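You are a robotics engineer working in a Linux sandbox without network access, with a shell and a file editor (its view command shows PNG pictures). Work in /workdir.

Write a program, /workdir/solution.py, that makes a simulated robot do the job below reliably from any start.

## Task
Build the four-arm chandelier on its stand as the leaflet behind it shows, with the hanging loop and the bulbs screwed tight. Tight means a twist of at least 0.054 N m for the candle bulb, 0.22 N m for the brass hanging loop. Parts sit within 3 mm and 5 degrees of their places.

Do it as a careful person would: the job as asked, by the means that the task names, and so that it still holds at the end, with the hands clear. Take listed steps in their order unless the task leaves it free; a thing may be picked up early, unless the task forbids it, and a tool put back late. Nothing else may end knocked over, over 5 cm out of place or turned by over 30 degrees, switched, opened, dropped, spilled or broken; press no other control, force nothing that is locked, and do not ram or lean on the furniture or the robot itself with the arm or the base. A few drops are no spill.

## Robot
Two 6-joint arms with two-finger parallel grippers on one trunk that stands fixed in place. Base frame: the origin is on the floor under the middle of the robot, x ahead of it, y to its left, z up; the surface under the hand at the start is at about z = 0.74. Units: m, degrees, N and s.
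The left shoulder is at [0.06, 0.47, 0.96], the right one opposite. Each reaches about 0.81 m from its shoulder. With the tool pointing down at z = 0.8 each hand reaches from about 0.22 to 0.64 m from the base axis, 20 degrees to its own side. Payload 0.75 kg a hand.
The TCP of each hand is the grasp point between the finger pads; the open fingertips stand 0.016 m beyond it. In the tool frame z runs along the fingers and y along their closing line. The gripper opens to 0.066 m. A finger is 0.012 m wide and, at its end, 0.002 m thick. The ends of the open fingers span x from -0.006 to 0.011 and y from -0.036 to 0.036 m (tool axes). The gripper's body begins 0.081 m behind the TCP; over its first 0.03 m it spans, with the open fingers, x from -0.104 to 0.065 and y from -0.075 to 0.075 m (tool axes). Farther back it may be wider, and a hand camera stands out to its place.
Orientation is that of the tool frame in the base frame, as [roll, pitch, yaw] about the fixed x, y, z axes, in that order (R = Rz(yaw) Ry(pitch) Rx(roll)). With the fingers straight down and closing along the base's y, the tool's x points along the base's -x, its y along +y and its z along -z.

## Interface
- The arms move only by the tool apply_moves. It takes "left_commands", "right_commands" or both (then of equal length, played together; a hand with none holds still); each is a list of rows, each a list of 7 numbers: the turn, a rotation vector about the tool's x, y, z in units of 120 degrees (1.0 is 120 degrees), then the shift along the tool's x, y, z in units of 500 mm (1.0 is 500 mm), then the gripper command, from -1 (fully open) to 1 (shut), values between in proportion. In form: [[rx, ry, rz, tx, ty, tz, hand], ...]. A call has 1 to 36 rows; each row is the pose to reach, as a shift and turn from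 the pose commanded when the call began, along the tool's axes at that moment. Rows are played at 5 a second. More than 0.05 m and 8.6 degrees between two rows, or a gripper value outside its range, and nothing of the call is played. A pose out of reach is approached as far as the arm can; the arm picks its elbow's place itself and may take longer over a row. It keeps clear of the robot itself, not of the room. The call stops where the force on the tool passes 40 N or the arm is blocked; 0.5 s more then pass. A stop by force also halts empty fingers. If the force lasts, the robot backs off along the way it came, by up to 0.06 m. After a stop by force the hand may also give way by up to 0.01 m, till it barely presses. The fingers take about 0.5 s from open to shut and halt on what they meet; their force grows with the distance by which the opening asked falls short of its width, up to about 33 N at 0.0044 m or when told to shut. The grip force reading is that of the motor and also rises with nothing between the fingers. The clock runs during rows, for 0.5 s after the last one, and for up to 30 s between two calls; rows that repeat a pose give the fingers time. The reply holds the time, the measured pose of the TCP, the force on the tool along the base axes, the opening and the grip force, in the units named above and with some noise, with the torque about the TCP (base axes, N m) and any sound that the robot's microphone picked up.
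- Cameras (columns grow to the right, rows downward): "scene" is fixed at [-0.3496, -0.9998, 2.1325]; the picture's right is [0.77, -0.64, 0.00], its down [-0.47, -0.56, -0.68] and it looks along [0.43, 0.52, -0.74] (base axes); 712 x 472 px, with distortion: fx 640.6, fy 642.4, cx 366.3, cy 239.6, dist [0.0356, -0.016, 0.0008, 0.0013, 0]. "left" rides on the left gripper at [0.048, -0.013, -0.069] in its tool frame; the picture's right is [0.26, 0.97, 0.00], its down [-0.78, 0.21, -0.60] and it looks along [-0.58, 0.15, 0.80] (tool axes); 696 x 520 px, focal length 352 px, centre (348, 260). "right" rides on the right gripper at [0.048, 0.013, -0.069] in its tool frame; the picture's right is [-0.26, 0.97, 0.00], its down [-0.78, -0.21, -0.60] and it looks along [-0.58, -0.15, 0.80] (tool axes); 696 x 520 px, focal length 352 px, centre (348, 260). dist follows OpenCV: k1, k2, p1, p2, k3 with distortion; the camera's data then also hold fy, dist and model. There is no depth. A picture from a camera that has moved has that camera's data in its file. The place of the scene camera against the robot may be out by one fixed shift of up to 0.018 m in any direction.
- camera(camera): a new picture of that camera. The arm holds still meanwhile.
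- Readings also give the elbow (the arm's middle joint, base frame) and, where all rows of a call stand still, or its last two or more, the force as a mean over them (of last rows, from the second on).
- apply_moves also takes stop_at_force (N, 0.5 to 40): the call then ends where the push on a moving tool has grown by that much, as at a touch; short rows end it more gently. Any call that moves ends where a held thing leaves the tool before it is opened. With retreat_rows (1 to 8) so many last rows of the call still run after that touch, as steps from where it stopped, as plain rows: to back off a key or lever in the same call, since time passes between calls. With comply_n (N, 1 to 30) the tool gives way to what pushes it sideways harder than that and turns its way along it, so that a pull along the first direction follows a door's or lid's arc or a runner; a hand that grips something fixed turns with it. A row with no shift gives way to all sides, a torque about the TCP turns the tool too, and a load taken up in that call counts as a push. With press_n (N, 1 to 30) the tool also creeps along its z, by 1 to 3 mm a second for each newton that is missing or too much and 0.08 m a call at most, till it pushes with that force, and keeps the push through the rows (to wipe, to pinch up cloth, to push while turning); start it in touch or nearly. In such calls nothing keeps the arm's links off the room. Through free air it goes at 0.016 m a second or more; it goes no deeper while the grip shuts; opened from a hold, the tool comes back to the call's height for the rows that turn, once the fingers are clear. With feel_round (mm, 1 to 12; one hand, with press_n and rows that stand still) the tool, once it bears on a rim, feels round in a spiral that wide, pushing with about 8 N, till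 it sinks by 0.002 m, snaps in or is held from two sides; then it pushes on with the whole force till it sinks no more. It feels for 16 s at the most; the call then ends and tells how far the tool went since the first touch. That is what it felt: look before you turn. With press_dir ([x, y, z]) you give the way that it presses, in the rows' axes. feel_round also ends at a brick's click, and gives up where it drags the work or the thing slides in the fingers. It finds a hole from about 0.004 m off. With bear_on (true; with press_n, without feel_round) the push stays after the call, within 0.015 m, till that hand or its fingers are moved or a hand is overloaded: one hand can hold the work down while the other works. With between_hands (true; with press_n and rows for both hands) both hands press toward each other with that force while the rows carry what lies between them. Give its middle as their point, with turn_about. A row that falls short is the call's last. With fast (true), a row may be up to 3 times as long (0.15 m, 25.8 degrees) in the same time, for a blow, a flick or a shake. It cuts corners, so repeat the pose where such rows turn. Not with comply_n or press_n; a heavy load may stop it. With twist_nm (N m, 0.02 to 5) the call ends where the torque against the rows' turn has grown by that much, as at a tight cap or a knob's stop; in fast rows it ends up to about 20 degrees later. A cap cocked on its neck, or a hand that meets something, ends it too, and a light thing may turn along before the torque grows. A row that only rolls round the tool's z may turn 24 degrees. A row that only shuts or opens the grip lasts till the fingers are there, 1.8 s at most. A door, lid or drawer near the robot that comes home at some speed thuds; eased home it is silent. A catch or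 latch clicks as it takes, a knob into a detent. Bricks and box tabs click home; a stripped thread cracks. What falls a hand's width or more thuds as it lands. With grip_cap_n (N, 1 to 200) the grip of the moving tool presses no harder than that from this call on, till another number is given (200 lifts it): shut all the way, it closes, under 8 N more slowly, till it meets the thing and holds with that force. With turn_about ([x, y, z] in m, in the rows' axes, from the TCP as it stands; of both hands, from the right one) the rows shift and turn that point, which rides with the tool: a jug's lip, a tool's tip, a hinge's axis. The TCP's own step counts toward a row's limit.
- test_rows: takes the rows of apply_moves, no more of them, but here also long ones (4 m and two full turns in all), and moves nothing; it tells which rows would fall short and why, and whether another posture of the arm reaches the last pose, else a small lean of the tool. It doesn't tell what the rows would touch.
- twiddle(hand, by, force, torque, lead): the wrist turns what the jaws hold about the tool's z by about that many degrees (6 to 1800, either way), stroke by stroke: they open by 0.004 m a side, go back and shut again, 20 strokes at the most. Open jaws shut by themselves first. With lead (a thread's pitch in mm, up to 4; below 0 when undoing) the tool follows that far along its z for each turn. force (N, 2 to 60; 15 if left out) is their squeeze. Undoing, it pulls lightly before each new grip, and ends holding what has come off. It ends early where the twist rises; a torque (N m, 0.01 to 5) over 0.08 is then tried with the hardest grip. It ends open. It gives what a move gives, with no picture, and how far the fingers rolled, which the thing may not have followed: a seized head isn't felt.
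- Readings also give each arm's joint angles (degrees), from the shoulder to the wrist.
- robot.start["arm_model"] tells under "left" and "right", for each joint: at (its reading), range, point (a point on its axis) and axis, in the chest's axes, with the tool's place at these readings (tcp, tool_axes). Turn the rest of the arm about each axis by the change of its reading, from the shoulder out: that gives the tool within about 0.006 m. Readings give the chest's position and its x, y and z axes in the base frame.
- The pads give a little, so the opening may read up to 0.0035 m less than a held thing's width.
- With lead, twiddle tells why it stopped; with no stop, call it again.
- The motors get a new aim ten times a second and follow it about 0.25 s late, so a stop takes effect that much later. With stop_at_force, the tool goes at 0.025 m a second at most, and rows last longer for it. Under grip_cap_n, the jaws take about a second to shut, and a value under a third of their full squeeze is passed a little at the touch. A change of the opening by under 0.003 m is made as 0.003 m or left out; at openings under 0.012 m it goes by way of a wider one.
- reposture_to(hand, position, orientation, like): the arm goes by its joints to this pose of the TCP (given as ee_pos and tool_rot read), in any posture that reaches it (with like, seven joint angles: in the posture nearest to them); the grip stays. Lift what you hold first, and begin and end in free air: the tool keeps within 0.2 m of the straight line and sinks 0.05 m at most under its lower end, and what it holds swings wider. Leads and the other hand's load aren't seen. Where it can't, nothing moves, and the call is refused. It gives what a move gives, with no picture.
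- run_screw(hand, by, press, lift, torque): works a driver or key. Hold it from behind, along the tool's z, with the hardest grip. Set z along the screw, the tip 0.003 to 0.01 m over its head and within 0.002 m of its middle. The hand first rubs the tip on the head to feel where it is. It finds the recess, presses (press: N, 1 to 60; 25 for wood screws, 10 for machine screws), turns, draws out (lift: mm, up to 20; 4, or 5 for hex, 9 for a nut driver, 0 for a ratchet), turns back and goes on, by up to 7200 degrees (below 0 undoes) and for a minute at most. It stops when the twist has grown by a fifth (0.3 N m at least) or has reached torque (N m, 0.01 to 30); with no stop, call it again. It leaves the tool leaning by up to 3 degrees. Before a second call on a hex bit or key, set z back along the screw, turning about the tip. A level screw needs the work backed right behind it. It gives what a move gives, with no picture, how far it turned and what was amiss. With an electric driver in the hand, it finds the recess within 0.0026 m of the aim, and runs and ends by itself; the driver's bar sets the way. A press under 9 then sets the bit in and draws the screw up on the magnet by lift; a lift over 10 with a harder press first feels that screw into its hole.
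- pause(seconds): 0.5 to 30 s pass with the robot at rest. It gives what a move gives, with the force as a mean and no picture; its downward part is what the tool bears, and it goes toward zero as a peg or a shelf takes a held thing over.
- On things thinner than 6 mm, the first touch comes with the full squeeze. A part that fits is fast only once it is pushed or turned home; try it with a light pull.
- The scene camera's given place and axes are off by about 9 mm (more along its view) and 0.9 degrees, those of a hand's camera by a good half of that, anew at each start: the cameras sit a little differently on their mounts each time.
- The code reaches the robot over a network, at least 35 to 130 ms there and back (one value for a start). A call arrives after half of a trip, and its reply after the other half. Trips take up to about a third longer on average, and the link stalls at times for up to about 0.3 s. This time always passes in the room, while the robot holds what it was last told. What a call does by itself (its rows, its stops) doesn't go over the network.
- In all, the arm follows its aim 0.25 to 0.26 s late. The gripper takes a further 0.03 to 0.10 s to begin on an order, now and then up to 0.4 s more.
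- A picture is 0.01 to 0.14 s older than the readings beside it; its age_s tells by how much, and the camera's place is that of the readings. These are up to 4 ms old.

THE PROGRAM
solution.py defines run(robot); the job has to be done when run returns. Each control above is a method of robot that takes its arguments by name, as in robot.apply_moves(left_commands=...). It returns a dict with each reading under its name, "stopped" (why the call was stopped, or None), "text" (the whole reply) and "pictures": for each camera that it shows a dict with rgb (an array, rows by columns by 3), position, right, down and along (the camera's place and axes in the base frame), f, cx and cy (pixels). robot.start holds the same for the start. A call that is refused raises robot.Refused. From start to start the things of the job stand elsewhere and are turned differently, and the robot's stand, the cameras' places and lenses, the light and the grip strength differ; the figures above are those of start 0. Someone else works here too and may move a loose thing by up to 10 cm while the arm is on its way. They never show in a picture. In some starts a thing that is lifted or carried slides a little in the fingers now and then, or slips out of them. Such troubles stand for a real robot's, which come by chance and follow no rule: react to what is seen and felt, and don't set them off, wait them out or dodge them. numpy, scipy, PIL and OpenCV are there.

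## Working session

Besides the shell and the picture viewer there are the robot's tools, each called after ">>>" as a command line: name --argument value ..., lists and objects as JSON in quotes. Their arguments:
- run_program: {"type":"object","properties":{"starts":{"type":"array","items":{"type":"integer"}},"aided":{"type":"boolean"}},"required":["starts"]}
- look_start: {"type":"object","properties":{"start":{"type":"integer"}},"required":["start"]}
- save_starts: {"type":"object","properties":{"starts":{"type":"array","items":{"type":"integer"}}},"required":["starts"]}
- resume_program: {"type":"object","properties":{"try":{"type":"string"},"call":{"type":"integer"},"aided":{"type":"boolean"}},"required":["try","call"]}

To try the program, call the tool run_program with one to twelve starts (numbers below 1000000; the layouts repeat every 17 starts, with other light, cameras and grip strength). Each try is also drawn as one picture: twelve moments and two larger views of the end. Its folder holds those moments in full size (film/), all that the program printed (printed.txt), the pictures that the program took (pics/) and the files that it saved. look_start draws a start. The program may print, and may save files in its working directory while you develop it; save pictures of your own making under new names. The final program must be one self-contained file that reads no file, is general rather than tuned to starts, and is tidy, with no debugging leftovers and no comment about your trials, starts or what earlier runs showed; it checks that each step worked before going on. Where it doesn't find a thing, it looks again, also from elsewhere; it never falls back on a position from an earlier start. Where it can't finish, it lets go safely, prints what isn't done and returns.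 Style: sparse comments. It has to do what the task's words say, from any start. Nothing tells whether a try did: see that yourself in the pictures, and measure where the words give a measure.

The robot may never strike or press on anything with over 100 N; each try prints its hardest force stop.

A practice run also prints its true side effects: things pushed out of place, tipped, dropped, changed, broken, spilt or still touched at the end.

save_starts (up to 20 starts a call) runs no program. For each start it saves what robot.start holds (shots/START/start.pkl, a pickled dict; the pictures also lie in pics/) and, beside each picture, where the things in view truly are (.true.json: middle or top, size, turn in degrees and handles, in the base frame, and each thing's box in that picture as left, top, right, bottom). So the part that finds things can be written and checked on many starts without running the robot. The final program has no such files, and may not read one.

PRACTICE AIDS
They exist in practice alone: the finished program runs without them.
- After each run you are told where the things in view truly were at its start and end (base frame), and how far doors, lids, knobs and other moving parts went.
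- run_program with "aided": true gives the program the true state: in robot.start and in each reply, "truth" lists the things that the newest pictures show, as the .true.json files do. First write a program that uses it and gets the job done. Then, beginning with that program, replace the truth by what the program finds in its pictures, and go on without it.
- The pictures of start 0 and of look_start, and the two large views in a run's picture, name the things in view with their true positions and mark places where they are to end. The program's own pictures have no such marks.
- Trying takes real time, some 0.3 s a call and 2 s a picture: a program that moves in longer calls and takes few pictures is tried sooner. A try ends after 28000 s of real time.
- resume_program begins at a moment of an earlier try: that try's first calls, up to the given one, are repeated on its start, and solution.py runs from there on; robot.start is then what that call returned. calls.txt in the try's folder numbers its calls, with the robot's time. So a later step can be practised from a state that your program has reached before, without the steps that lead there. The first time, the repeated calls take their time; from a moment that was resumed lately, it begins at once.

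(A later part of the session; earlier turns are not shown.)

```bash
cd /workdir; cat dev/s00_head.py dev/s10_solids.py dev/s15_parts.py dev/s20_kin.py
```

```text
"""Assembles the four-arm chandelier with two arms and their hand cameras."""
from collections import Counter
from functools import cached_property, lru_cache, partial

import cv2
import numpy as np
from scipy import ndimage
from scipy.interpolate import CubicSpline
from scipy.optimize import minimize
from scipy.spatial import ConvexHull, cKDTree
from scipy.spatial.transform import Rotation

DEBUG = False
MM = 0.001
DEG = np.pi / 180
UP = np.array([0.0, 0.0, 1.0])


# ---------------------------------------------------------------- poses

def about_axis(k, degrees):
    R, i, j = np.zeros(np.shape(degrees) + (3, 3)), (k + 1) % 3, (k + 2) % 3
    c, s = np.cos(np.multiply(degrees, DEG)), np.sin(np.multiply(degrees, DEG))
    R[..., k, k], R[..., i, i], R[..., j, j], R[..., j, i], R[..., i, j] = 1, c, c, s, -s
    return R


rx, ry, rz = (partial(about_axis, k) for k in range(3))


def turn(vector):
    return cv2.Rodrigues(np.asarray(vector, float))[0]


def turn_vector(R):
    return Rotation.from_matrix(R).as_rotvec()


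def pose(p=(0, 0, 0), R=np.eye(3)):
    T = np.zeros(np.broadcast_shapes(np.shape(p)[:-1], R.shape[:-2]) + (4, 4))
    T[..., :3, :3], T[..., :3, 3], T[..., 3, 3] = R, p, 1
    return T


def inv(T):
    return np.linalg.inv(T)


def apply(T, points):
    return points @ T[..., :3, :3].swapaxes(-1, -2) + (T[:3, 3] if T.ndim == 2 else T[..., None, :3, 3])


def nudged(T, twist):
    """T shifted by twist[:3] and turned about its own origin by twist[3:]."""
    return pose(T[..., :3, 3] + twist[:3], turn(twist[3:]) @ T[..., :3, :3])


def shifted(T, shift):
    return pose(T[..., :3, 3] + shift, T[..., :3, :3])


def twist_between(A, B):
    return np.r_[B[:3, 3] - A[:3, 3], turn_vector(B[:3, :3] @ A[:3, :3].T)]


def norm(v):
    return np.sqrt((v * v).sum(-1))


def unit(v):
    return v / np.maximum(norm(v), 1e-12)[..., None]


def heading(v):
    return np.arctan2(v[..., 1], v[..., 0]) / DEG


def wrap(angle, period=360.0):
    return (angle + period / 2) % period - period / 2


def lean(T):
    return np.arccos(np.clip(T[..., 2, 2], -1, 1)) / DEG


# ---------------------------------------------------------------- solids

class Solid:
    """Surface points with normals; a point with a tangent lies on a sharp edge."""

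    def __init__(self):
        self.points, self.normals, self.tangents = (np.zeros((0, 3)) for _ in range(3))
        self.links = np.zeros((0, 2), int)

    def add_sheet(self, points, normals):
        ids = len(self.points) + np.arange(points[..., 0].size).reshape(points.shape[:2])
        around = np.c_[ids.ravel(), np.roll(ids, 1, 1).ravel()]
        along = np.c_[ids[1:].ravel(), ids[:-1].ravel()]
        self.links = np.vstack([self.links, around, along])
        self.add_edge(points.reshape(-1, 3), normals.reshape(-1, 3), 0)

    def add_edge(self, points, normals, tangents):
        self.points = np.vstack([self.points, points])
        self.normals = np.vstack([self.normals, np.broadcast_to(normals, points.shape)])
        self.tangents = np.vstack([self.tangents, np.broadcast_to(tangents, points.shape)])


class Lathe(Solid):
    """A profile of (radius, height) in mm, from below outward and up, turned about z."""
    CELL, MARGIN = 0.25 * MM, 40 * MM

    def __init__(self, *strokes, at=(0, 0, 0), hidden=()):
        super().__init__()
        self.at = np.array(at) * MM
        curves = [self.curve(np.array(s, float) * MM) for s in strokes]
        self.outline = np.vstack([c[0] for c in curves])
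        for k, (line, normal) in enumerate(curves):
            if np.ptp(line[:, 1]) > 0.5 * MM and line[:, 0].max() > 0:
                ring = self.ring(48)
                self.add_sheet(self.spun(line, ring) + self.at, self.spun(normal, ring))
            following = curves[(k + 1) % len(curves)][1][0]
            if line[-1, 0] > MM and normal[-1] @ following < 0.9 and k not in hidden:
                ring = self.ring(int(line[-1, 0] * 6500) + 16)
                self.add_edge(self.spun(line[-1:], ring)[0] + self.at,
                              self.spun(unit(normal[-1:] + following), ring)[0], np.cross(UP, ring))
        self.table = None

    @staticmethod
    def curve(knots):
        s = np.r_[0, np.cumsum(norm(np.diff(knots, axis=0)))]
        t = np.linspace(0, s[-1], int(s[-1] / MM) + 2)
        spline = CubicSpline(s, knots)
        return spline(t), unit(spline(t, 1))[:, ::-1] * [1, -1]

    @staticmethod
    def ring(count):
        a = np.arange(count) * 2 * np.pi / count
        return np.c_[np.cos(a), np.sin(a), 0 * a]

    @staticmethod
    def spun(line, ring):
        return line[:, None, :1] * ring + line[:, None, 1:] * UP

    def distance(self, X):
        if self.table is None:
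            self.low = np.array([self.outline[:, 0].max(), 0]) * -1 + [0, self.outline[:, 1].min()] - self.MARGIN
            size = ((self.outline.max(0) + self.MARGIN - self.low) / self.CELL).astype(int)
            inside = np.zeros(size[::-1], np.uint8)
            for mirror in (1, -1):
                corners = (self.outline * [mirror, 1] - self.low) / self.CELL
                cv2.fillPoly(inside, [np.round(corners).astype(np.int32)], 1)
            outer, inner = (cv2.distanceTransform(m, cv2.DIST_L2, 5) for m in (1 - inside, inside))
            self.table = (outer - inner + 0.5).T * self.CELL
        X = X - self.at
        return lookup(self.table, self.low, self.CELL, np.hypot(X[..., 0], X[..., 1]), X[..., 2])


class Tube(Solid):
    """A round bar bent through (x, z) points in mm."""
    CELL, MARGIN = 0.5 * MM, 40 * MM

    def __init__(self, knots, radius):
        super().__init__()
        self.radius = radius * MM
        self.line, across = Lathe.curve(np.array(knots, float) * MM)
        ring = Lathe.ring(20)
        normals = np.insert(across, 1, 0, 1)[:, None] * ring[:, :1] + ring[:, 1:2] * [0, 1, 0]
        self.add_sheet(np.insert(self.line, 1, 0, 1)[:, None] + normals * self.radius, normals)
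        self.table = None

    def distance(self, X):
        if self.table is None:
            self.low = self.line.min(0) - self.MARGIN
            size = ((self.line.max(0) + self.MARGIN - self.low) / self.CELL).astype(int)
            grid = np.indices(size).transpose(1, 2, 0) * self.CELL + self.low
            self.table = cKDTree(self.line).query(grid)[0]
        return np.hypot(lookup(self.table, self.low, self.CELL, X[..., 0], X[..., 2]), X[..., 1]) - self.radius


class Box(Solid):
    """A box between two corners in mm; a flat one is only an outline drawn on a surface."""

    def __init__(self, low, high, yaw=0.0, step=1.0, hollow=False):
        super().__init__()
        low, high = np.array(low) * MM, np.array(high) * MM
        self.middle, self.half, self.R = (low + high) / 2, (high - low) / 2, rz(yaw)
        self.flat = self.half[2] == 0
        for axis in range(2 if self.flat else 3):
            count = int(2 * self.half[axis] / (step * MM)) + 1
            along = ((np.arange(count) + 0.5) / count * 2 - 1)[:, None] * self.half * np.eye(3)[axis]
            for signs in ((1, 1), (-1, 1), (1, -1), (-1, -1))[:2 if self.flat else 4]:
                side = np.insert(signs, axis, 0)
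                normal = unit(side * [1.0, 1.0, 0.0 if self.flat else 1.0]) * (-1 if hollow else 1)
                self.add_edge((self.middle + side * self.half + along) @ self.R.T, self.R @ normal, self.R[:, axis])

    def distance(self, X):
        if self.flat:
            return np.ones(X.shape[:-1])
        d = np.abs(X @ self.R - self.middle) - self.half
        return norm(np.maximum(d, 0)) + np.minimum(d.max(-1), 0)


class Wedge(Solid):
    """A tapering bar between two rectangles (x0, x1, y0, y1, z) in mm; only its outline shows."""

    def __init__(self, *ends):
        super().__init__()
        base, tip = (np.array([(a, c, z), (b, c, z), (b, d, z), (a, d, z)]) * MM for a, b, c, d, z in ends)
        rims = [np.linspace(c, np.roll(c, -1, 0), 6).transpose(1, 0, 2).reshape(-1, 3) for c in (base, tip)]
        faces = unit(np.cross(np.roll(base, -1, 0) - base, tip - base)).repeat(6, 0)
        self.add_sheet(np.vstack([np.linspace(*rims, 24), [rims[1]]]), np.vstack([[faces] * 24, [faces * 0 + UP]]))

    def distance(self, X):
        return np.ones(X.shape[:-1])


def lookup(table, low, cell, a, b):
    i, j = (a - low[0]) / cell, (b - low[1]) / cell
    ic, jc = np.clip(i, 0, table.shape[0] - 1), np.clip(j, 0, table.shape[1] - 1)
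    near = table[(ic + 0.5).astype(int), (jc + 0.5).astype(int)]
    beyond = np.hypot(i - ic, j - jc) * cell
    return np.where(beyond > 0, np.hypot(near, beyond), near)


def farthest(points, count):
    """So many of the points, spread evenly."""
    chosen, gaps = [], norm(points - points.mean(0)) + 1
    for _ in range(count):
        chosen.append(gaps.argmax())
        gaps = np.minimum(gaps, norm(points - points[chosen[-1]]))
    return points[chosen]


class Shape:
    def __init__(self, *solids):
        self.solids = solids
        self.points, self.normals, self.tangents = (
            np.vstack([getattr(s, name) for s in solids]) for name in ("points", "normals", "tangents"))
        starts = np.cumsum([0] + [len(s.points) for s in solids])
        self.links = np.vstack([s.links + k for s, k in zip(solids, starts)])
        self.sharp = np.flatnonzero(norm(self.tangents) > 0)
        self.low, self.high = self.points.min(0), self.points.max(0)
        self.middle = (self.low + self.high) / 2
        self.reach = norm(self.points - self.middle).max()

    def distance(self, X):
        return np.min([s.distance(X) for s in self.solids], axis=0)

    @cached_property
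    def skin(self):
        """Points about 3 mm apart all over the surface."""
        sheets = []
        for solid in self.solids:
            box = zip(solid.points.min(0) - 2 * MM, solid.points.max(0) + 3 * MM)
            X = np.mgrid[tuple(slice(a, b, 3 * MM) for a, b in box)].reshape(3, -1).T
            X = X[np.abs(solid.distance(X)) < 1.7 * MM]
            slope = np.transpose([solid.distance(X + d) - solid.distance(X - d) for d in np.eye(3) * 0.6 * MM])
            sheets.append(X - unit(slope) * solid.distance(X)[:, None])
        return np.vstack(sheets)

    @cached_property
    def hull(self):
        return farthest(self.points[ConvexHull(self.points).vertices], 150)

    def contour(self, eye):
        """Points of the outline and of sharp edges as seen from eye, with normals across the view."""
        facing = ((eye - self.points) * self.normals).sum(1)
        i, j = self.links[facing[self.links[:, 0]] * facing[self.links[:, 1]] < 0].T
        w = (facing[i] / (facing[i] - facing[j]))[:, None]
        smooth = self.points[i] * (1 - w) + self.points[j] * w
        across = np.cross(self.tangents[self.sharp], unit(eye - self.points[self.sharp]))
        clear = norm(across) > 0.3
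        k, across = self.sharp[clear], unit(across[clear])
        across *= np.where((across * self.normals[k]).sum(1) < 0, -1, 1)[:, None]
        return (np.vstack([smooth, self.points[k]]),
                np.vstack([unit(self.normals[i] * (1 - w) + self.normals[j] * w), across]))



# ---------------------------------------------------------------- the parts, in mm, each standing on z = 0

def chain(*corners):
    return list(zip(corners, corners[1:]))


def post(radius, height, at):
    return Lathe(*chain((0, 0), (radius, 0), (radius, height), (0, height)), at=at)


def bush(inner, outer, height, at=(0, 0, 0)):
    return Lathe(*chain((inner, 0), (outer, 0), (outer, height), (inner, height), (inner, 0)), at=at)


COLUMNS = (-112.5, -37.5, 37.5, 112.5)
SHAPES = {
    "tray": Shape(
        Box((-159, -390, -12), (159, 390, 0), step=3),
        *[Box((x - 10.5, 343, 0), (x + 10.5, 377, 17)) for x in COLUMNS],
        *[post(4.6, 7, (x, 185, 0)) for x in COLUMNS],
        *[post(9.4, 10.2, (x, -265, 0)) for x in COLUMNS],
        *[bush(7.6, 18, 14.5, (x, -335.3, 0)) for x in COLUMNS]),
    "body": Shape(
        Lathe(*chain((0, 0), (76, 0), (76, 14)), [(76, 14), (75, 16.7), (72.5, 17.7)],
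              *chain((72.5, 17.7), (17.4, 17.7), (11, 35.5)), [(11, 35.5), (30, 45.5), (46.1, 62.7)],
              *chain((46.1, 62.7), (46.1, 87.3), (4.9, 87.3), (4.9, 191), (3, 193), (0, 193)), hidden=(0, 3, 4, 7, 8)),
        *[Box((20, -4.05, 87.3), (38.1, 4.05, 87.3), yaw, hollow=True) for yaw in (0, 90, 180, 270)]),
    "arm": Shape(
        Box((-9, -4.2, 0), (9, 4.2, 23.3)),
        Tube([(3.9, 22), (4.5, 30.1), (8, 40.1), (20.6, 48.4), (32.4, 42.8), (41, 29.9), (48.6, 14.8),
              (63.1, 4.2), (78.5, 6), (89.6, 18), (91.1, 37)], 3.8),
        Lathe(*chain((0, 36.5), (14.2, 36.5), (14.2, 38.4), (9.2, 38.4), (9.2, 80), (8.2, 83.4), (7.5, 83.4),
                     (7.5, 65), (0, 65)), at=(91.1, 0, 0), hidden=(3, 4, 7))),
    "plate": Shape(Lathe(*chain((5.3, 0), (26.4, 0), (26.4, 7.5)), [(26.4, 7.5), (16, 10.3), (5.3, 12)],
                         [(5.3, 12), (5.3, 0)])),
    "baluster": Shape(Lathe([(5, 0), (9, 0)], [(9, 0), (17.4, 7), (22.8, 18), (21.2, 29), (15.3, 42), (10.4, 52)],
                            *chain((10.4, 52), (5, 52), (5, 0)))),
    "bead": Shape(Lathe([(5, 0), (8.2, 0)], [(8.2, 0), (14.1, 6), (16.85, 15), (14.1, 24), (8.2, 30)],
                        *chain((8.2, 30), (5, 30), (5, 0)), hidden=(0, 1))),
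    "loop": Shape(
        Lathe(*chain((0, 0), (13.1, 0), (13.1, 13)), [(13.1, 13), (8.9, 16.7), (0, 18)], hidden=(1,)),
        Tube([(14.8 * np.sin(a), 32.3 - 14.8 * np.cos(a)) for a in np.linspace(0, 2 * np.pi, 13)], 3.6)),
    "pan": Shape(Lathe(*chain((10, 0), (14.1, 0), (27, 6.4), (27, 15), (25.4, 15), (25.4, 6.6), (10, 1.8), (10, 0)),
                       hidden=(0,))),
    "sleeve": Shape(bush(10.1, 13.55, 40)),
    "bulb": Shape(Lathe(*chain((0, 0), (6.6, 0), (6.6, 18.4), (7.9, 18.4)),
                        [(7.9, 18.4), (11.4, 29), (16.3, 41), (17.8, 54), (15.6, 68), (11, 81), (5.3, 91), (0, 96.8)],
                        hidden=(1,))),
}
FINGERTIP = Shape(Wedge((-8.7, 12.9, 1.55, 10.1, -6), (-1.5, 8.3, -0.25, 1.25, 15.8)))
LEAFLET = Box((0, -210, 0), (100, 210, 295), step=50)
TABLE, TRAY = 0.740, 0.752
COUNTS = {"body": 1, "arm": 4, "plate": 1, "baluster": 1, "bead": 1, "loop": 1, "pan": 4, "sleeve": 4, "bulb": 4}
SYMMETRY = {"body": 90, "arm": 360, "loop": 180}
PAINT = {"body": "body", "arm": "arm", "plate": "brass", "baluster": "teal", "bead": "amber", "loop": "brass",
         "pan": "brass", "sleeve": "ivory", "bulb": "white"}
CORE = {"body": (0, 0, 70), "arm": (91.1, 0, 55), "plate": (12, 0, 8), "baluster": (0, 0, 22), "bead": (0, 0, 15),
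        "loop": (0, 0, 9), "pan": (18, 0, 7), "sleeve": (0, 0, 20), "bulb": (0, 0, 55)}
LYING = {"body": [], "arm": [rx(90), rx(-90)], "plate": [rx(180)], "baluster": [rx(90)], "bead": [rx(90)],
         "loop": [rx(100)], "pan": [rx(180)], "sleeve": [rx(90)], "bulb": [rx(80)]}

# ---------------------------------------------------------------- the arm's geometry

SHOULDER = {"left": np.array([0.06, 0.47, 0.96]), "right": np.array([0.06, -0.47, 0.96])}
MIRROR = {"left": -1.0, "right": 1.0}
UPPER_ARM, FOREARM, HAND = np.array([0.0595, 0.0, 0.3]), 0.3, 0.1997
DOWN = np.diag([-1.0, 1.0, -1.0])
OPEN = 0.066


def elbow(side, q):
    return SHOULDER[side] + rz(MIRROR[side] * q[..., 0]) @ ry(q[..., 1]) @ UPPER_ARM


def forward(side, q):
    m = MIRROR[side]
    fore = rz(m * q[..., 0]) @ ry(q[..., 1] + q[..., 2])
    R = fore @ rz(m * q[..., 3]) @ ry(q[..., 4]) @ rz(m * q[..., 5])
    return pose(elbow(side, q) + fore[..., 2] * FOREARM + R[..., 2] * HAND, R)


def inverse(side, T):
    """Joint angles for poses of the tool; out of reach, those of the stretched arm."""
    m, upper = MIRROR[side], norm(UPPER_ARM)
    wrist = T[..., :3, 3] - T[..., :3, 2] * HAND - SHOULDER[side]
    cosine = np.clip((norm(wrist) ** 2 - upper ** 2 - FOREARM ** 2) / (2 * upper * FOREARM), -1, 1)
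    bend, crank, swing = np.arccos(cosine), np.arctan2(UPPER_ARM[0], UPPER_ARM[2]), heading(wrist)
    pitch = (np.arctan2(norm(wrist[..., :2]), wrist[..., 2]) - crank
             - np.arctan2(FOREARM * np.sin(bend), upper + FOREARM * cosine)) / DEG
    bend = (bend + crank) / DEG
    M = (rz(swing) @ ry(pitch + bend)).swapaxes(-1, -2) @ T[..., :3, :3]
    return np.stack([m * swing, pitch, bend, m * heading(M[..., 2]), lean(M), m * heading(M[..., 2, :2] * [-1, 1])], -1)


def strain(q):
    """How awkward postures are; infinite beyond the joints' ranges."""
    low, high = np.array([[-100, -60, 21, -150, 20, -162], [140, 66, 141, 150, 122, 162]])
    slack = np.minimum(q - low, high - q)
    cost = (np.clip(1 - slack / [20, 6, 20, 70, 18, 30], 0, 1) ** 2).sum(-1)
    return np.where(slack.min(-1) < 0, np.inf, cost)
```

```bash
cd /workdir; cat dev/s30_pic.py dev/s40_world.py
```

```text
# ---------------------------------------------------------------- pictures

def finger_distance(X, width):
    """Distance from points in the tool frame to the two wedge-shaped fingers."""
    back = 0.016 - X[..., 2]
    across = np.abs(X[..., 1]) - width / 2
    thick = np.minimum(0.0013 + 0.41 * back, 0.024)
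    ahead = X[..., 0] - np.minimum(0.0083 + 0.21 * back + 0.5 * (back - 0.035).clip(0), 0.03)
    behind = -X[..., 0] - np.minimum(0.0015 + 0.33 * back, 0.026)
    return np.max([-back, -across, (across - thick) * 0.93, ahead * 0.9, behind * 0.95], axis=0)


class Picture:
    def __init__(self, data):
        self.rgb = data["rgb"]
        self.f, self.centre = data["f"], np.array([data["cx"], data["cy"]]) - 0.5
        self.size = np.array(self.rgb.shape[1::-1])
        image = cv2.GaussianBlur(self.rgb.astype(np.float32), (0, 0), 0.7)
        r, g, b = image.transpose(2, 0, 1)
        self.channels = np.dstack([(r + g + b) / 3, 1.2 * (r - g), 1.2 * ((r + g) / 2 - b)])
        self.gap_maps = None

    def gaps(self, u, normal):
        """Distance in pixels to the nearest edge that runs across each normal."""
        if self.gap_maps is None:
            gain = 1 / np.sqrt(self.channels[..., :1] + 25) / 8
            dx, dy = (cv2.Sobel(self.channels, cv2.CV_32F, *d) * gain for d in ((1, 0), (0, 1)))
            xx, xy, yy = (dx * dx).sum(2), (dx * dy).sum(2), (dy * dy).sum(2)
            angle, strength = np.arctan2(2 * xy, xx - yy) / 2, np.sqrt(xx + yy) * 100
            edges = cv2.Canny((strength * np.cos(angle)).astype(np.int16), (strength * np.sin(angle)).astype(np.int16),
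                              30, 55, L2gradient=True) > 0
            blanks = (~edges | (np.abs(wrap(angle / DEG - 15 * k, 180)) > 17) for k in range(12))
            self.gap_maps = np.array([cv2.convertScaleAbs(cv2.distanceTransform(b.astype(np.uint8), cv2.DIST_L2, 3), alpha=4)
                                      for b in blanks])
        bins = np.round(np.arctan2(normal[..., 1], normal[..., 0]) / DEG / 15).astype(int) % 12
        at = (np.clip(u, 0, self.size - 1) + 0.5).astype(int)
        return np.where(self.holds(u, 0), self.gap_maps[bins, at[..., 1], at[..., 0]] / 4, 99)

    def project(self, camera, X):
        Y = (X - camera[:3, 3]) @ camera[:3, :3]
        return Y[..., :2] / np.maximum(Y[..., 2:], 1e-3) * self.f + self.centre, Y[..., 2]

    def holds(self, u, margin=4):
        return ((u > margin) & (u < self.size - 1 - margin)).all(-1)

    def sample(self, image, u):
        u = u.astype(np.float32)
        return cv2.remap(image, u[..., 0], u[..., 1], cv2.INTER_LINEAR, borderMode=cv2.BORDER_REPLICATE)

    def edges_near(self, u, normal, width):
        """Offset and weight of the best edge along each normal, within about width pixels."""
        radius = int(max(3, np.ceil(2.5 * width)))
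        steps = np.arange(-2 * radius - 2, 2 * radius + 3) / 2
        line = u[:, None] + steps[:, None] * normal[:, None]
        side = normal[:, None, ::-1] * [1, -1]
        colour = sum(self.sample(self.channels, line + k * side) for k in (-1.5, 0, 1.5)) / 3
        strength = norm(colour[:, 4:] - colour[:, :-4]) / np.sqrt(colour[:, 2:-2, 0].clip(0) + 25) / 2
        before, here, after, steps = strength[:, :-2], strength[:, 1:-1], strength[:, 2:], steps[3:-3]
        merit = ((here >= after) & (here > before)) * np.minimum(here, 3) * np.exp(-0.5 * (steps / width) ** 2)
        best = np.arange(len(u)), merit.argmax(1)
        found = (merit[best] > 0) & self.holds(u, 2)
        between = (after - before)[best] / np.maximum((2 * here - before - after)[best], 1e-6) / 4
        return steps[best[1]] + between * found, np.clip(here[best] - 0.25, 0, 1) * found


def hidden(points, eye, blockers):
    """Marches from each point to the eye; blockers are distance functions."""
    span = norm(eye - points)
    way = (eye - points) / span[:, None]
    gone = np.full(len(points), 1.2 * MM)
    blocked = np.zeros(len(points), bool)
    active = np.arange(len(points))
    for step in range(40):
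        X = points[active] + way[active] * gone[active, None]
        d = np.min([distance(X) for distance in blockers], axis=0)
        blocked[active] = d < -0.35 * MM
        gone[active] += np.maximum(d, (0.8 + 0.1 * step) * MM)
        active = active[~blocked[active] & (gone[active] < span[active] - 0.01)]
        if not len(active):
            break
    return blocked


def spaced(u, normal, cell):
    """Indices that keep one point per cell and direction."""
    direction = np.round(np.arctan2(normal[:, 1], normal[:, 0]) / (np.pi / 2)).astype(int) % 4
    cells = (u // cell).astype(int)
    return np.unique((cells[:, 0] * 1000 + cells[:, 1]) * 4 + direction, return_index=True)[1]


def placed(shape, T):
    back = inv(T)
    return lambda X: shape.distance(apply(back, X))



# ---------------------------------------------------------------- estimation

def spread(shift, angle):
    """Standard deviations of a twist from mm and degrees, each one number or three."""
    return np.r_[np.broadcast_to(shift, 3) * MM, np.broadcast_to(angle, 3) * DEG]


def about(point, R=np.eye(3)):
    """Maps a twist about a point, along axes R, to the same motion about the base's origin."""
    return np.block([[R, np.cross(point, R, axisb=0, axisc=0)], [np.zeros((3, 3)), R]])


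class Belief:
    """One Gaussian over the errors of both arms and the poses of all things."""
    SIZE = 200

    def __init__(self):
        self.cov = np.zeros((self.SIZE, self.SIZE))
        self.members = []

    def join(self, member, count):
        first = sum(len(m.ids) for m in self.members)
        self.members.append(member)
        return np.arange(first, first + count)

    def blur(self, ids, deviations, keep=1.0):
        self.cov[ids] *= keep
        self.cov[:, ids] *= keep
        self.cov[ids, ids] += np.square(deviations)

    def saved(self):
        return [m.value for m in self.members]

    def move(self, saved, change):
        for member, value in zip(self.members, saved):
            member.value = member.changed(value, change[member.ids])


class Thing:
    """A pose in the frame of its parent: the base (None), a hand or another thing."""
    changed = staticmethod(nudged)

    def __init__(self, belief, kind):
        self.belief, self.kind, self.shape = belief, kind, SHAPES[kind]
        self.ids = belief.join(self, 6)
        self.parent, self.value = None, np.eye(4)
        self.known = self.fitted = False

    def put(self, T, deviations, parent=None):
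        self.parent, self.value, self.known = parent, T, True
        self.belief.blur(self.ids, deviations, keep=0)

    def pose(self):
        return self.parent.pose() @ self.value if self.parent else self.value

    def jacobian(self):
        J = self.parent.jacobian().copy() if self.parent else np.zeros((6, Belief.SIZE))
        J[:, self.ids] = about(self.pose()[:3, 3], self.parent.pose()[:3, :3] if self.parent else np.eye(3))
        return J

    def attach(self, parent):
        """Changes the parent and keeps both the pose and what is known about it."""
        T, J = self.pose(), self.jacobian()
        self.parent, self.value = parent, inv(parent.pose()) @ T if parent else T
        new = self.jacobian()
        own = new[:, self.ids].copy()
        new[:, self.ids] = 0
        A = np.eye(Belief.SIZE)
        A[self.ids] = np.linalg.solve(own, J - new)
        self.belief.cov = A @ self.belief.cov @ A.T

    def middle(self):
        return apply(self.pose(), self.shape.middle)


class Limb:
    """Where a hand truly is: offsets of the joints, the base and the camera, and a slack that fades as it moves."""
    changed = staticmethod(np.add)
    SLACK = spread(0.5, 0.1)
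    PRIOR = np.r_[0.8, 0.8, 0.8, 3.0, 2.0, 1.5, spread((5, 4, 3), 0.4), spread(5, 0.25), SLACK]

    def __init__(self, belief, side):
        self.belief, self.side = belief, side
        self.ids, self.value = belief.join(self, 24), np.zeros(24)
        belief.blur(self.ids, self.PRIOR)
        self.mount = pose((0.0477, 0.0126 * MIRROR[side], -0.0694), rz(90 + 14.85 * MIRROR[side]) @ rx(-36.6))
        self.q, self.width, self.q_seen = np.zeros(6), OPEN, np.zeros(6)
        self.cached = None, None

    def base(self, value):
        return nudged(pose(SHOULDER[self.side]), value[6:12]) @ pose(-SHOULDER[self.side])

    def pose(self, q=None, value=None):
        q, value = self.q if q is None else q, self.value if value is None else value
        return nudged(self.base(value) @ forward(self.side, q + value[:6]), value[18:])

    def joints_for(self, T):
        return inverse(self.side, inv(self.base(self.value)) @ nudged(T, -self.value[18:])) - self.value[:6]

    def camera(self, q=None):
        return self.pose(q) @ self.lens()

    def lens(self):
        return nudged(self.mount, self.value[12:18])

    def jacobian(self):
        if not np.array_equal(self.cached[0], self.q):
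            T, J = self.pose(), np.zeros((6, Belief.SIZE))
            J[:, self.ids] = about(T[:3, 3]) @ np.array(
                [twist_between(T, self.pose(value=self.value + step)) for step in np.eye(24) * 1e-4]).T / 1e-4
            self.cached = self.q, J
        return self.cached[1]

    def camera_jacobian(self):
        J = self.jacobian().copy()
        J[:, self.ids[12:18]] = about(self.camera()[:3, 3], self.pose()[:3, :3])
        return J

    def fade(self):
        keep = np.exp(-norm(self.q - self.q_seen) / 25 - 0.02)
        self.value = np.r_[self.value[:18], self.value[18:] * keep]
        self.belief.blur(self.ids[18:], self.SLACK * np.sqrt(1 - keep ** 2), keep)
        self.belief.blur(self.ids[:18], self.PRIOR[:18] * 0.006)
        self.q_seen = self.q


class Finger:
    kind, shape = "finger", FINGERTIP

    def __init__(self, hand, sign):
        self.hand, self.sign = hand, sign

    def pose(self):
        return self.hand.pose() @ pose((0, self.sign * self.hand.width / 2, 0), np.diag([1, self.sign, 1]))

    def jacobian(self):
        return self.hand.jacobian()


class View(Picture):
    def __init__(self, hand, data):
        super().__init__(data)
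        axes = Rotation.from_matrix(np.array([data["right"], data["down"], data["along"]]).T).as_matrix()
        self.hand, self.width = hand, hand.width
        self.q = inverse(hand.side, pose(data["position"], axes) @ inv(hand.mount))

    def camera(self):
        return self.hand.camera(self.q)

    def fingers(self):
        back = inv(self.hand.pose(self.q))
        return lambda X: finger_distance(apply(back, X), self.width) - 0.8 * MM


class Outline:
    """The visible edges of a shape in one view, kept in the shape's own frame."""

    def __init__(self, view, shape, T, others, camera=None, cell=4):
        self.view = view
        camera = view.camera() if camera is None else camera
        eye = camera[:3, 3]
        self.points, self.normals = shape.contour(apply(inv(T), eye))
        X, u, n, _ = self.seen(camera, T)
        inside = np.flatnonzero(view.holds(u) & ((X - eye) @ camera[:3, 2] > 0.02))
        keep = inside[spaced(u[inside], n[inside], cell)]
        self.whole = len(keep) * len(u) / max(len(inside), 1)
        if len(keep):
            rays = X[keep] - eye
            blockers = [] if shape is FINGERTIP else [view.fingers(), placed(shape, T)]
            for other in others:
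                to = other.middle() - eye
                if (norm(rays * np.clip(rays @ to / (rays * rays).sum(1), 0, 1)[:, None] - to) < other.shape.reach).any():
                    blockers.append(placed(other.shape, other.pose()))
            keep = keep[~hidden(X[keep], eye, blockers)] if blockers else keep
        self.points, self.normals = self.points[keep], self.normals[keep]

    def __len__(self):
        return len(self.points)

    def seen(self, camera, T):
        """Points, pixels, normals in the picture, and how far each edge moves per twist of the shape."""
        X, M = apply(T, self.points), self.normals @ T[:3, :3].T
        u, depth = self.view.project(camera, X)
        across = M @ camera[:3, :2]
        slope = M * (self.view.f / np.maximum(depth, 0.01) / np.maximum(norm(across), 0.1))[:, None]
        return X, u, unit(across), np.hstack([slope, np.cross(X, slope)])

    def measure(self, camera, T, width):
        """Rows, offsets and weights of the edges found within about width pixels."""
        _, u, n, rows = self.seen(camera, T)
        offsets, weights = self.view.edges_near(u, n, width)
        noise = 0.35 ** 2 + (0.12 * MM * norm(rows[:, :3])) ** 2 + (width - 1) ** 2 / 4
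        weights = weights / (1 + (1.5 * offsets / width) ** 2) ** 2 / noise
        return rows, offsets, weights / (3 + len(u) / 60)

    def support(self, camera, T):
        """The share of the outline that lies on edges of the picture."""
        _, u, n, rows = self.seen(camera, T)
        offsets, weights = self.view.edges_near(u, n, 1.5)
        width = np.hypot(0.9, 0.25 * MM * norm(rows[:, :3]))
        return np.mean(np.minimum(2 * weights, 1) * np.exp(-0.5 * (offsets / width) ** 2))


def search(view, camera, X, n, cov, extra=None, count=500):
    """The twist, drawn from cov, that lays the points X best on edges; a cross-entropy search."""
    rng = np.random.default_rng(0)
    pick = rng.permutation(len(X))[:200]
    X, n = X[pick], n[pick]
    scales, axes = np.linalg.eigh(cov)
    basis = axes * np.sqrt(scales.clip(0))
    mean, root = np.zeros(6), np.eye(6) * 1.2
    for _ in range(8):
        draws = mean + rng.normal(size=(count, 6)) @ root.T
        draws[0] = mean
        twists = draws @ basis.T
        centre = X.mean(0)
        shifts = twists[:, :3] + np.cross(twists[:, 3:], centre) + centre
        turns = Rotation.from_rotvec(twists[:, 3:]).as_matrix().transpose(0, 2, 1)
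        u = view.project(camera, (X - centre) @ turns + shifts[:, None])[0]
        width = np.clip(0.45 * np.median(norm(u.std(0))), 1.5, 12)
        score = np.exp(-0.5 * (view.gaps(u, n) / width) ** 2).mean(1) - 0.003 * (draws ** 2).sum(1)
        if extra:
            score += extra(lambda Y: view.project(camera, (Y - centre) @ turns + shifts[:, None])[0])
        best = draws[np.argsort(-score)[:count // 35]]
        mean, root = best[:4].mean(0), np.linalg.cholesky(0.8 * np.cov(best.T) + 0.15 * root @ root.T)
    return basis @ mean


class World:
    def __init__(self):
        self.belief = Belief()
        self.tray = Thing(self.belief, "tray")
        self.parts = [Thing(self.belief, kind) for kind, count in COUNTS.items() for _ in range(count)]
        self.body, self.leaflet = self.parts[0], None

    def things(self, *but):
        return [t for t in [self.tray] + self.parts if t.known and t not in but]

    def tray_edge(self, X):
        """How far points lie within the tray's nearest edge, and the way out over it."""
        local = apply(inv(self.tray.pose()), X)[..., :2]
        depth = self.tray.shape.high[:2] - np.abs(local)
        return depth.min(-1), (np.sign(local) * (depth == depth.min(-1)[..., None])) @ self.tray.pose()[:3, :2].T

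    def ground(self, X):
        local = apply(inv(self.tray.pose()), X)[..., :2]
        return np.where((np.abs(local) < self.tray.shape.high[:2]).all(-1), TRAY, TABLE)

    def absorb(self, view, hint=None):
        """Corrects the belief by one picture; gives the support of each thing that shows in it."""
        hand, belief = view.hand, self.belief
        hand.q, hand.width = view.q, view.width
        hand.fade()
        saved, cov, tries = belief.saved(), belief.cov, []
        for doubt in (0, 0.25):
            belief.move(saved, np.zeros(Belief.SIZE))
            belief.cov = cov.copy()
            belief.blur(hand.ids[:12], hand.PRIOR[:12] * doubt)
            support = self.correct(view, hint)
            sizes = {t: len(view.outlines[t]) for t in support if t.kind != "finger" and t.parent is not hand}
            agreement = sum(n * support[t] for t, n in sizes.items()) / max(sum(sizes.values()), 1)
            tries.append((agreement - doubt / 4, belief.saved(), belief.cov, support))
            if agreement > 0.55 or sum(sizes.values()) < 100:
                break
        _, saved, belief.cov, support = max(tries, key=lambda entry: entry[0])
        belief.move(saved, np.zeros(Belief.SIZE))
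        view.over_tray = inv(self.tray.pose()) @ view.camera()
        return support

    def correct(self, view, extra):
        hand, belief = view.hand, self.belief
        saved, change = belief.saved(), np.zeros(Belief.SIZE)
        cov = belief.cov.copy()
        things = self.things()
        if hand.width > 0.06:
            things += [Finger(hand, 1), Finger(hand, -1)]

        def outline(thing):
            others = [] if thing.kind == "finger" else self.things(thing)
            return Outline(view, thing.shape, thing.pose(), others)

        outlines = {t: o for t in things for o in [outline(t)] if len(o) >= 10}
        relative = {t: t.jacobian() - hand.camera_jacobian() for t in things}

        def doubt(thing):
            rows = outlines[thing].seen(hand.camera(), thing.pose())[3]
            return np.sqrt(np.mean((rows @ relative[thing] @ cov @ relative[thing].T * rows).sum(1)))

        def align(group, extra=None):
            nonlocal change, cov
            J = relative[group[0]]
            X, n = (np.vstack(v) for v in zip(*[outlines[t].seen(hand.camera(), t.pose())[:3:2] for t in group]))
            S = J @ cov @ J.T
            twist = search(view, hand.camera(), X, n, S, extra, 3000 if extra else 500)
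            gain = cov @ J.T @ np.linalg.pinv(S, 1e-12)
            change, cov = change + gain @ twist, cov - 0.999 * gain @ J @ cov
            belief.move(saved, change)

        fingers = [t for t in outlines if t.kind == "finger"]
        steady = [t for t in outlines if t.kind != "finger" and t.parent is not hand
                  and np.trace(cov[np.ix_(t.ids[:3], t.ids[:3])]) < (2 * MM) ** 2 or t is self.tray]
        for group, hint in [(fingers, None), (steady, extra)] + [([t], None) for t in outlines if t not in fingers + steady]:
            if group and max(map(doubt, group)) > 2.5:
                align(group, hint)
                outlines.update({t: o for t in group for o in [outline(t)] if len(o) >= 10})

        used = dict(outlines)
        for width in (3, 2.5, 2, 1.5, 1.3, 1.3):
            camera = hand.camera()
            H, b = np.zeros_like(cov), np.zeros(Belief.SIZE)
            for thing, edges in used.items():
                rows, offsets, weights = edges.measure(camera, thing.pose(), width)
                J = relative[thing]
                information = rows.T @ (rows * weights[:, None])
                H += J.T @ information @ J
                b += J.T @ (rows.T @ (weights * offsets) + information @ J @ change)
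            cov = np.linalg.solve(np.eye(Belief.SIZE) + belief.cov @ H, belief.cov)
            change = cov @ b
            belief.move(saved, change)
            if width < 2:
                support = {t: o.support(hand.camera(), t.pose()) for t, o in outlines.items()}
                used = {t: o for t, o in outlines.items() if support[t] > 0.3}
        belief.cov = (cov + cov.T) / 2
        view.outlines = outlines
        return {t: s for t, s in support.items() if len(outlines[t]) > 25}
```

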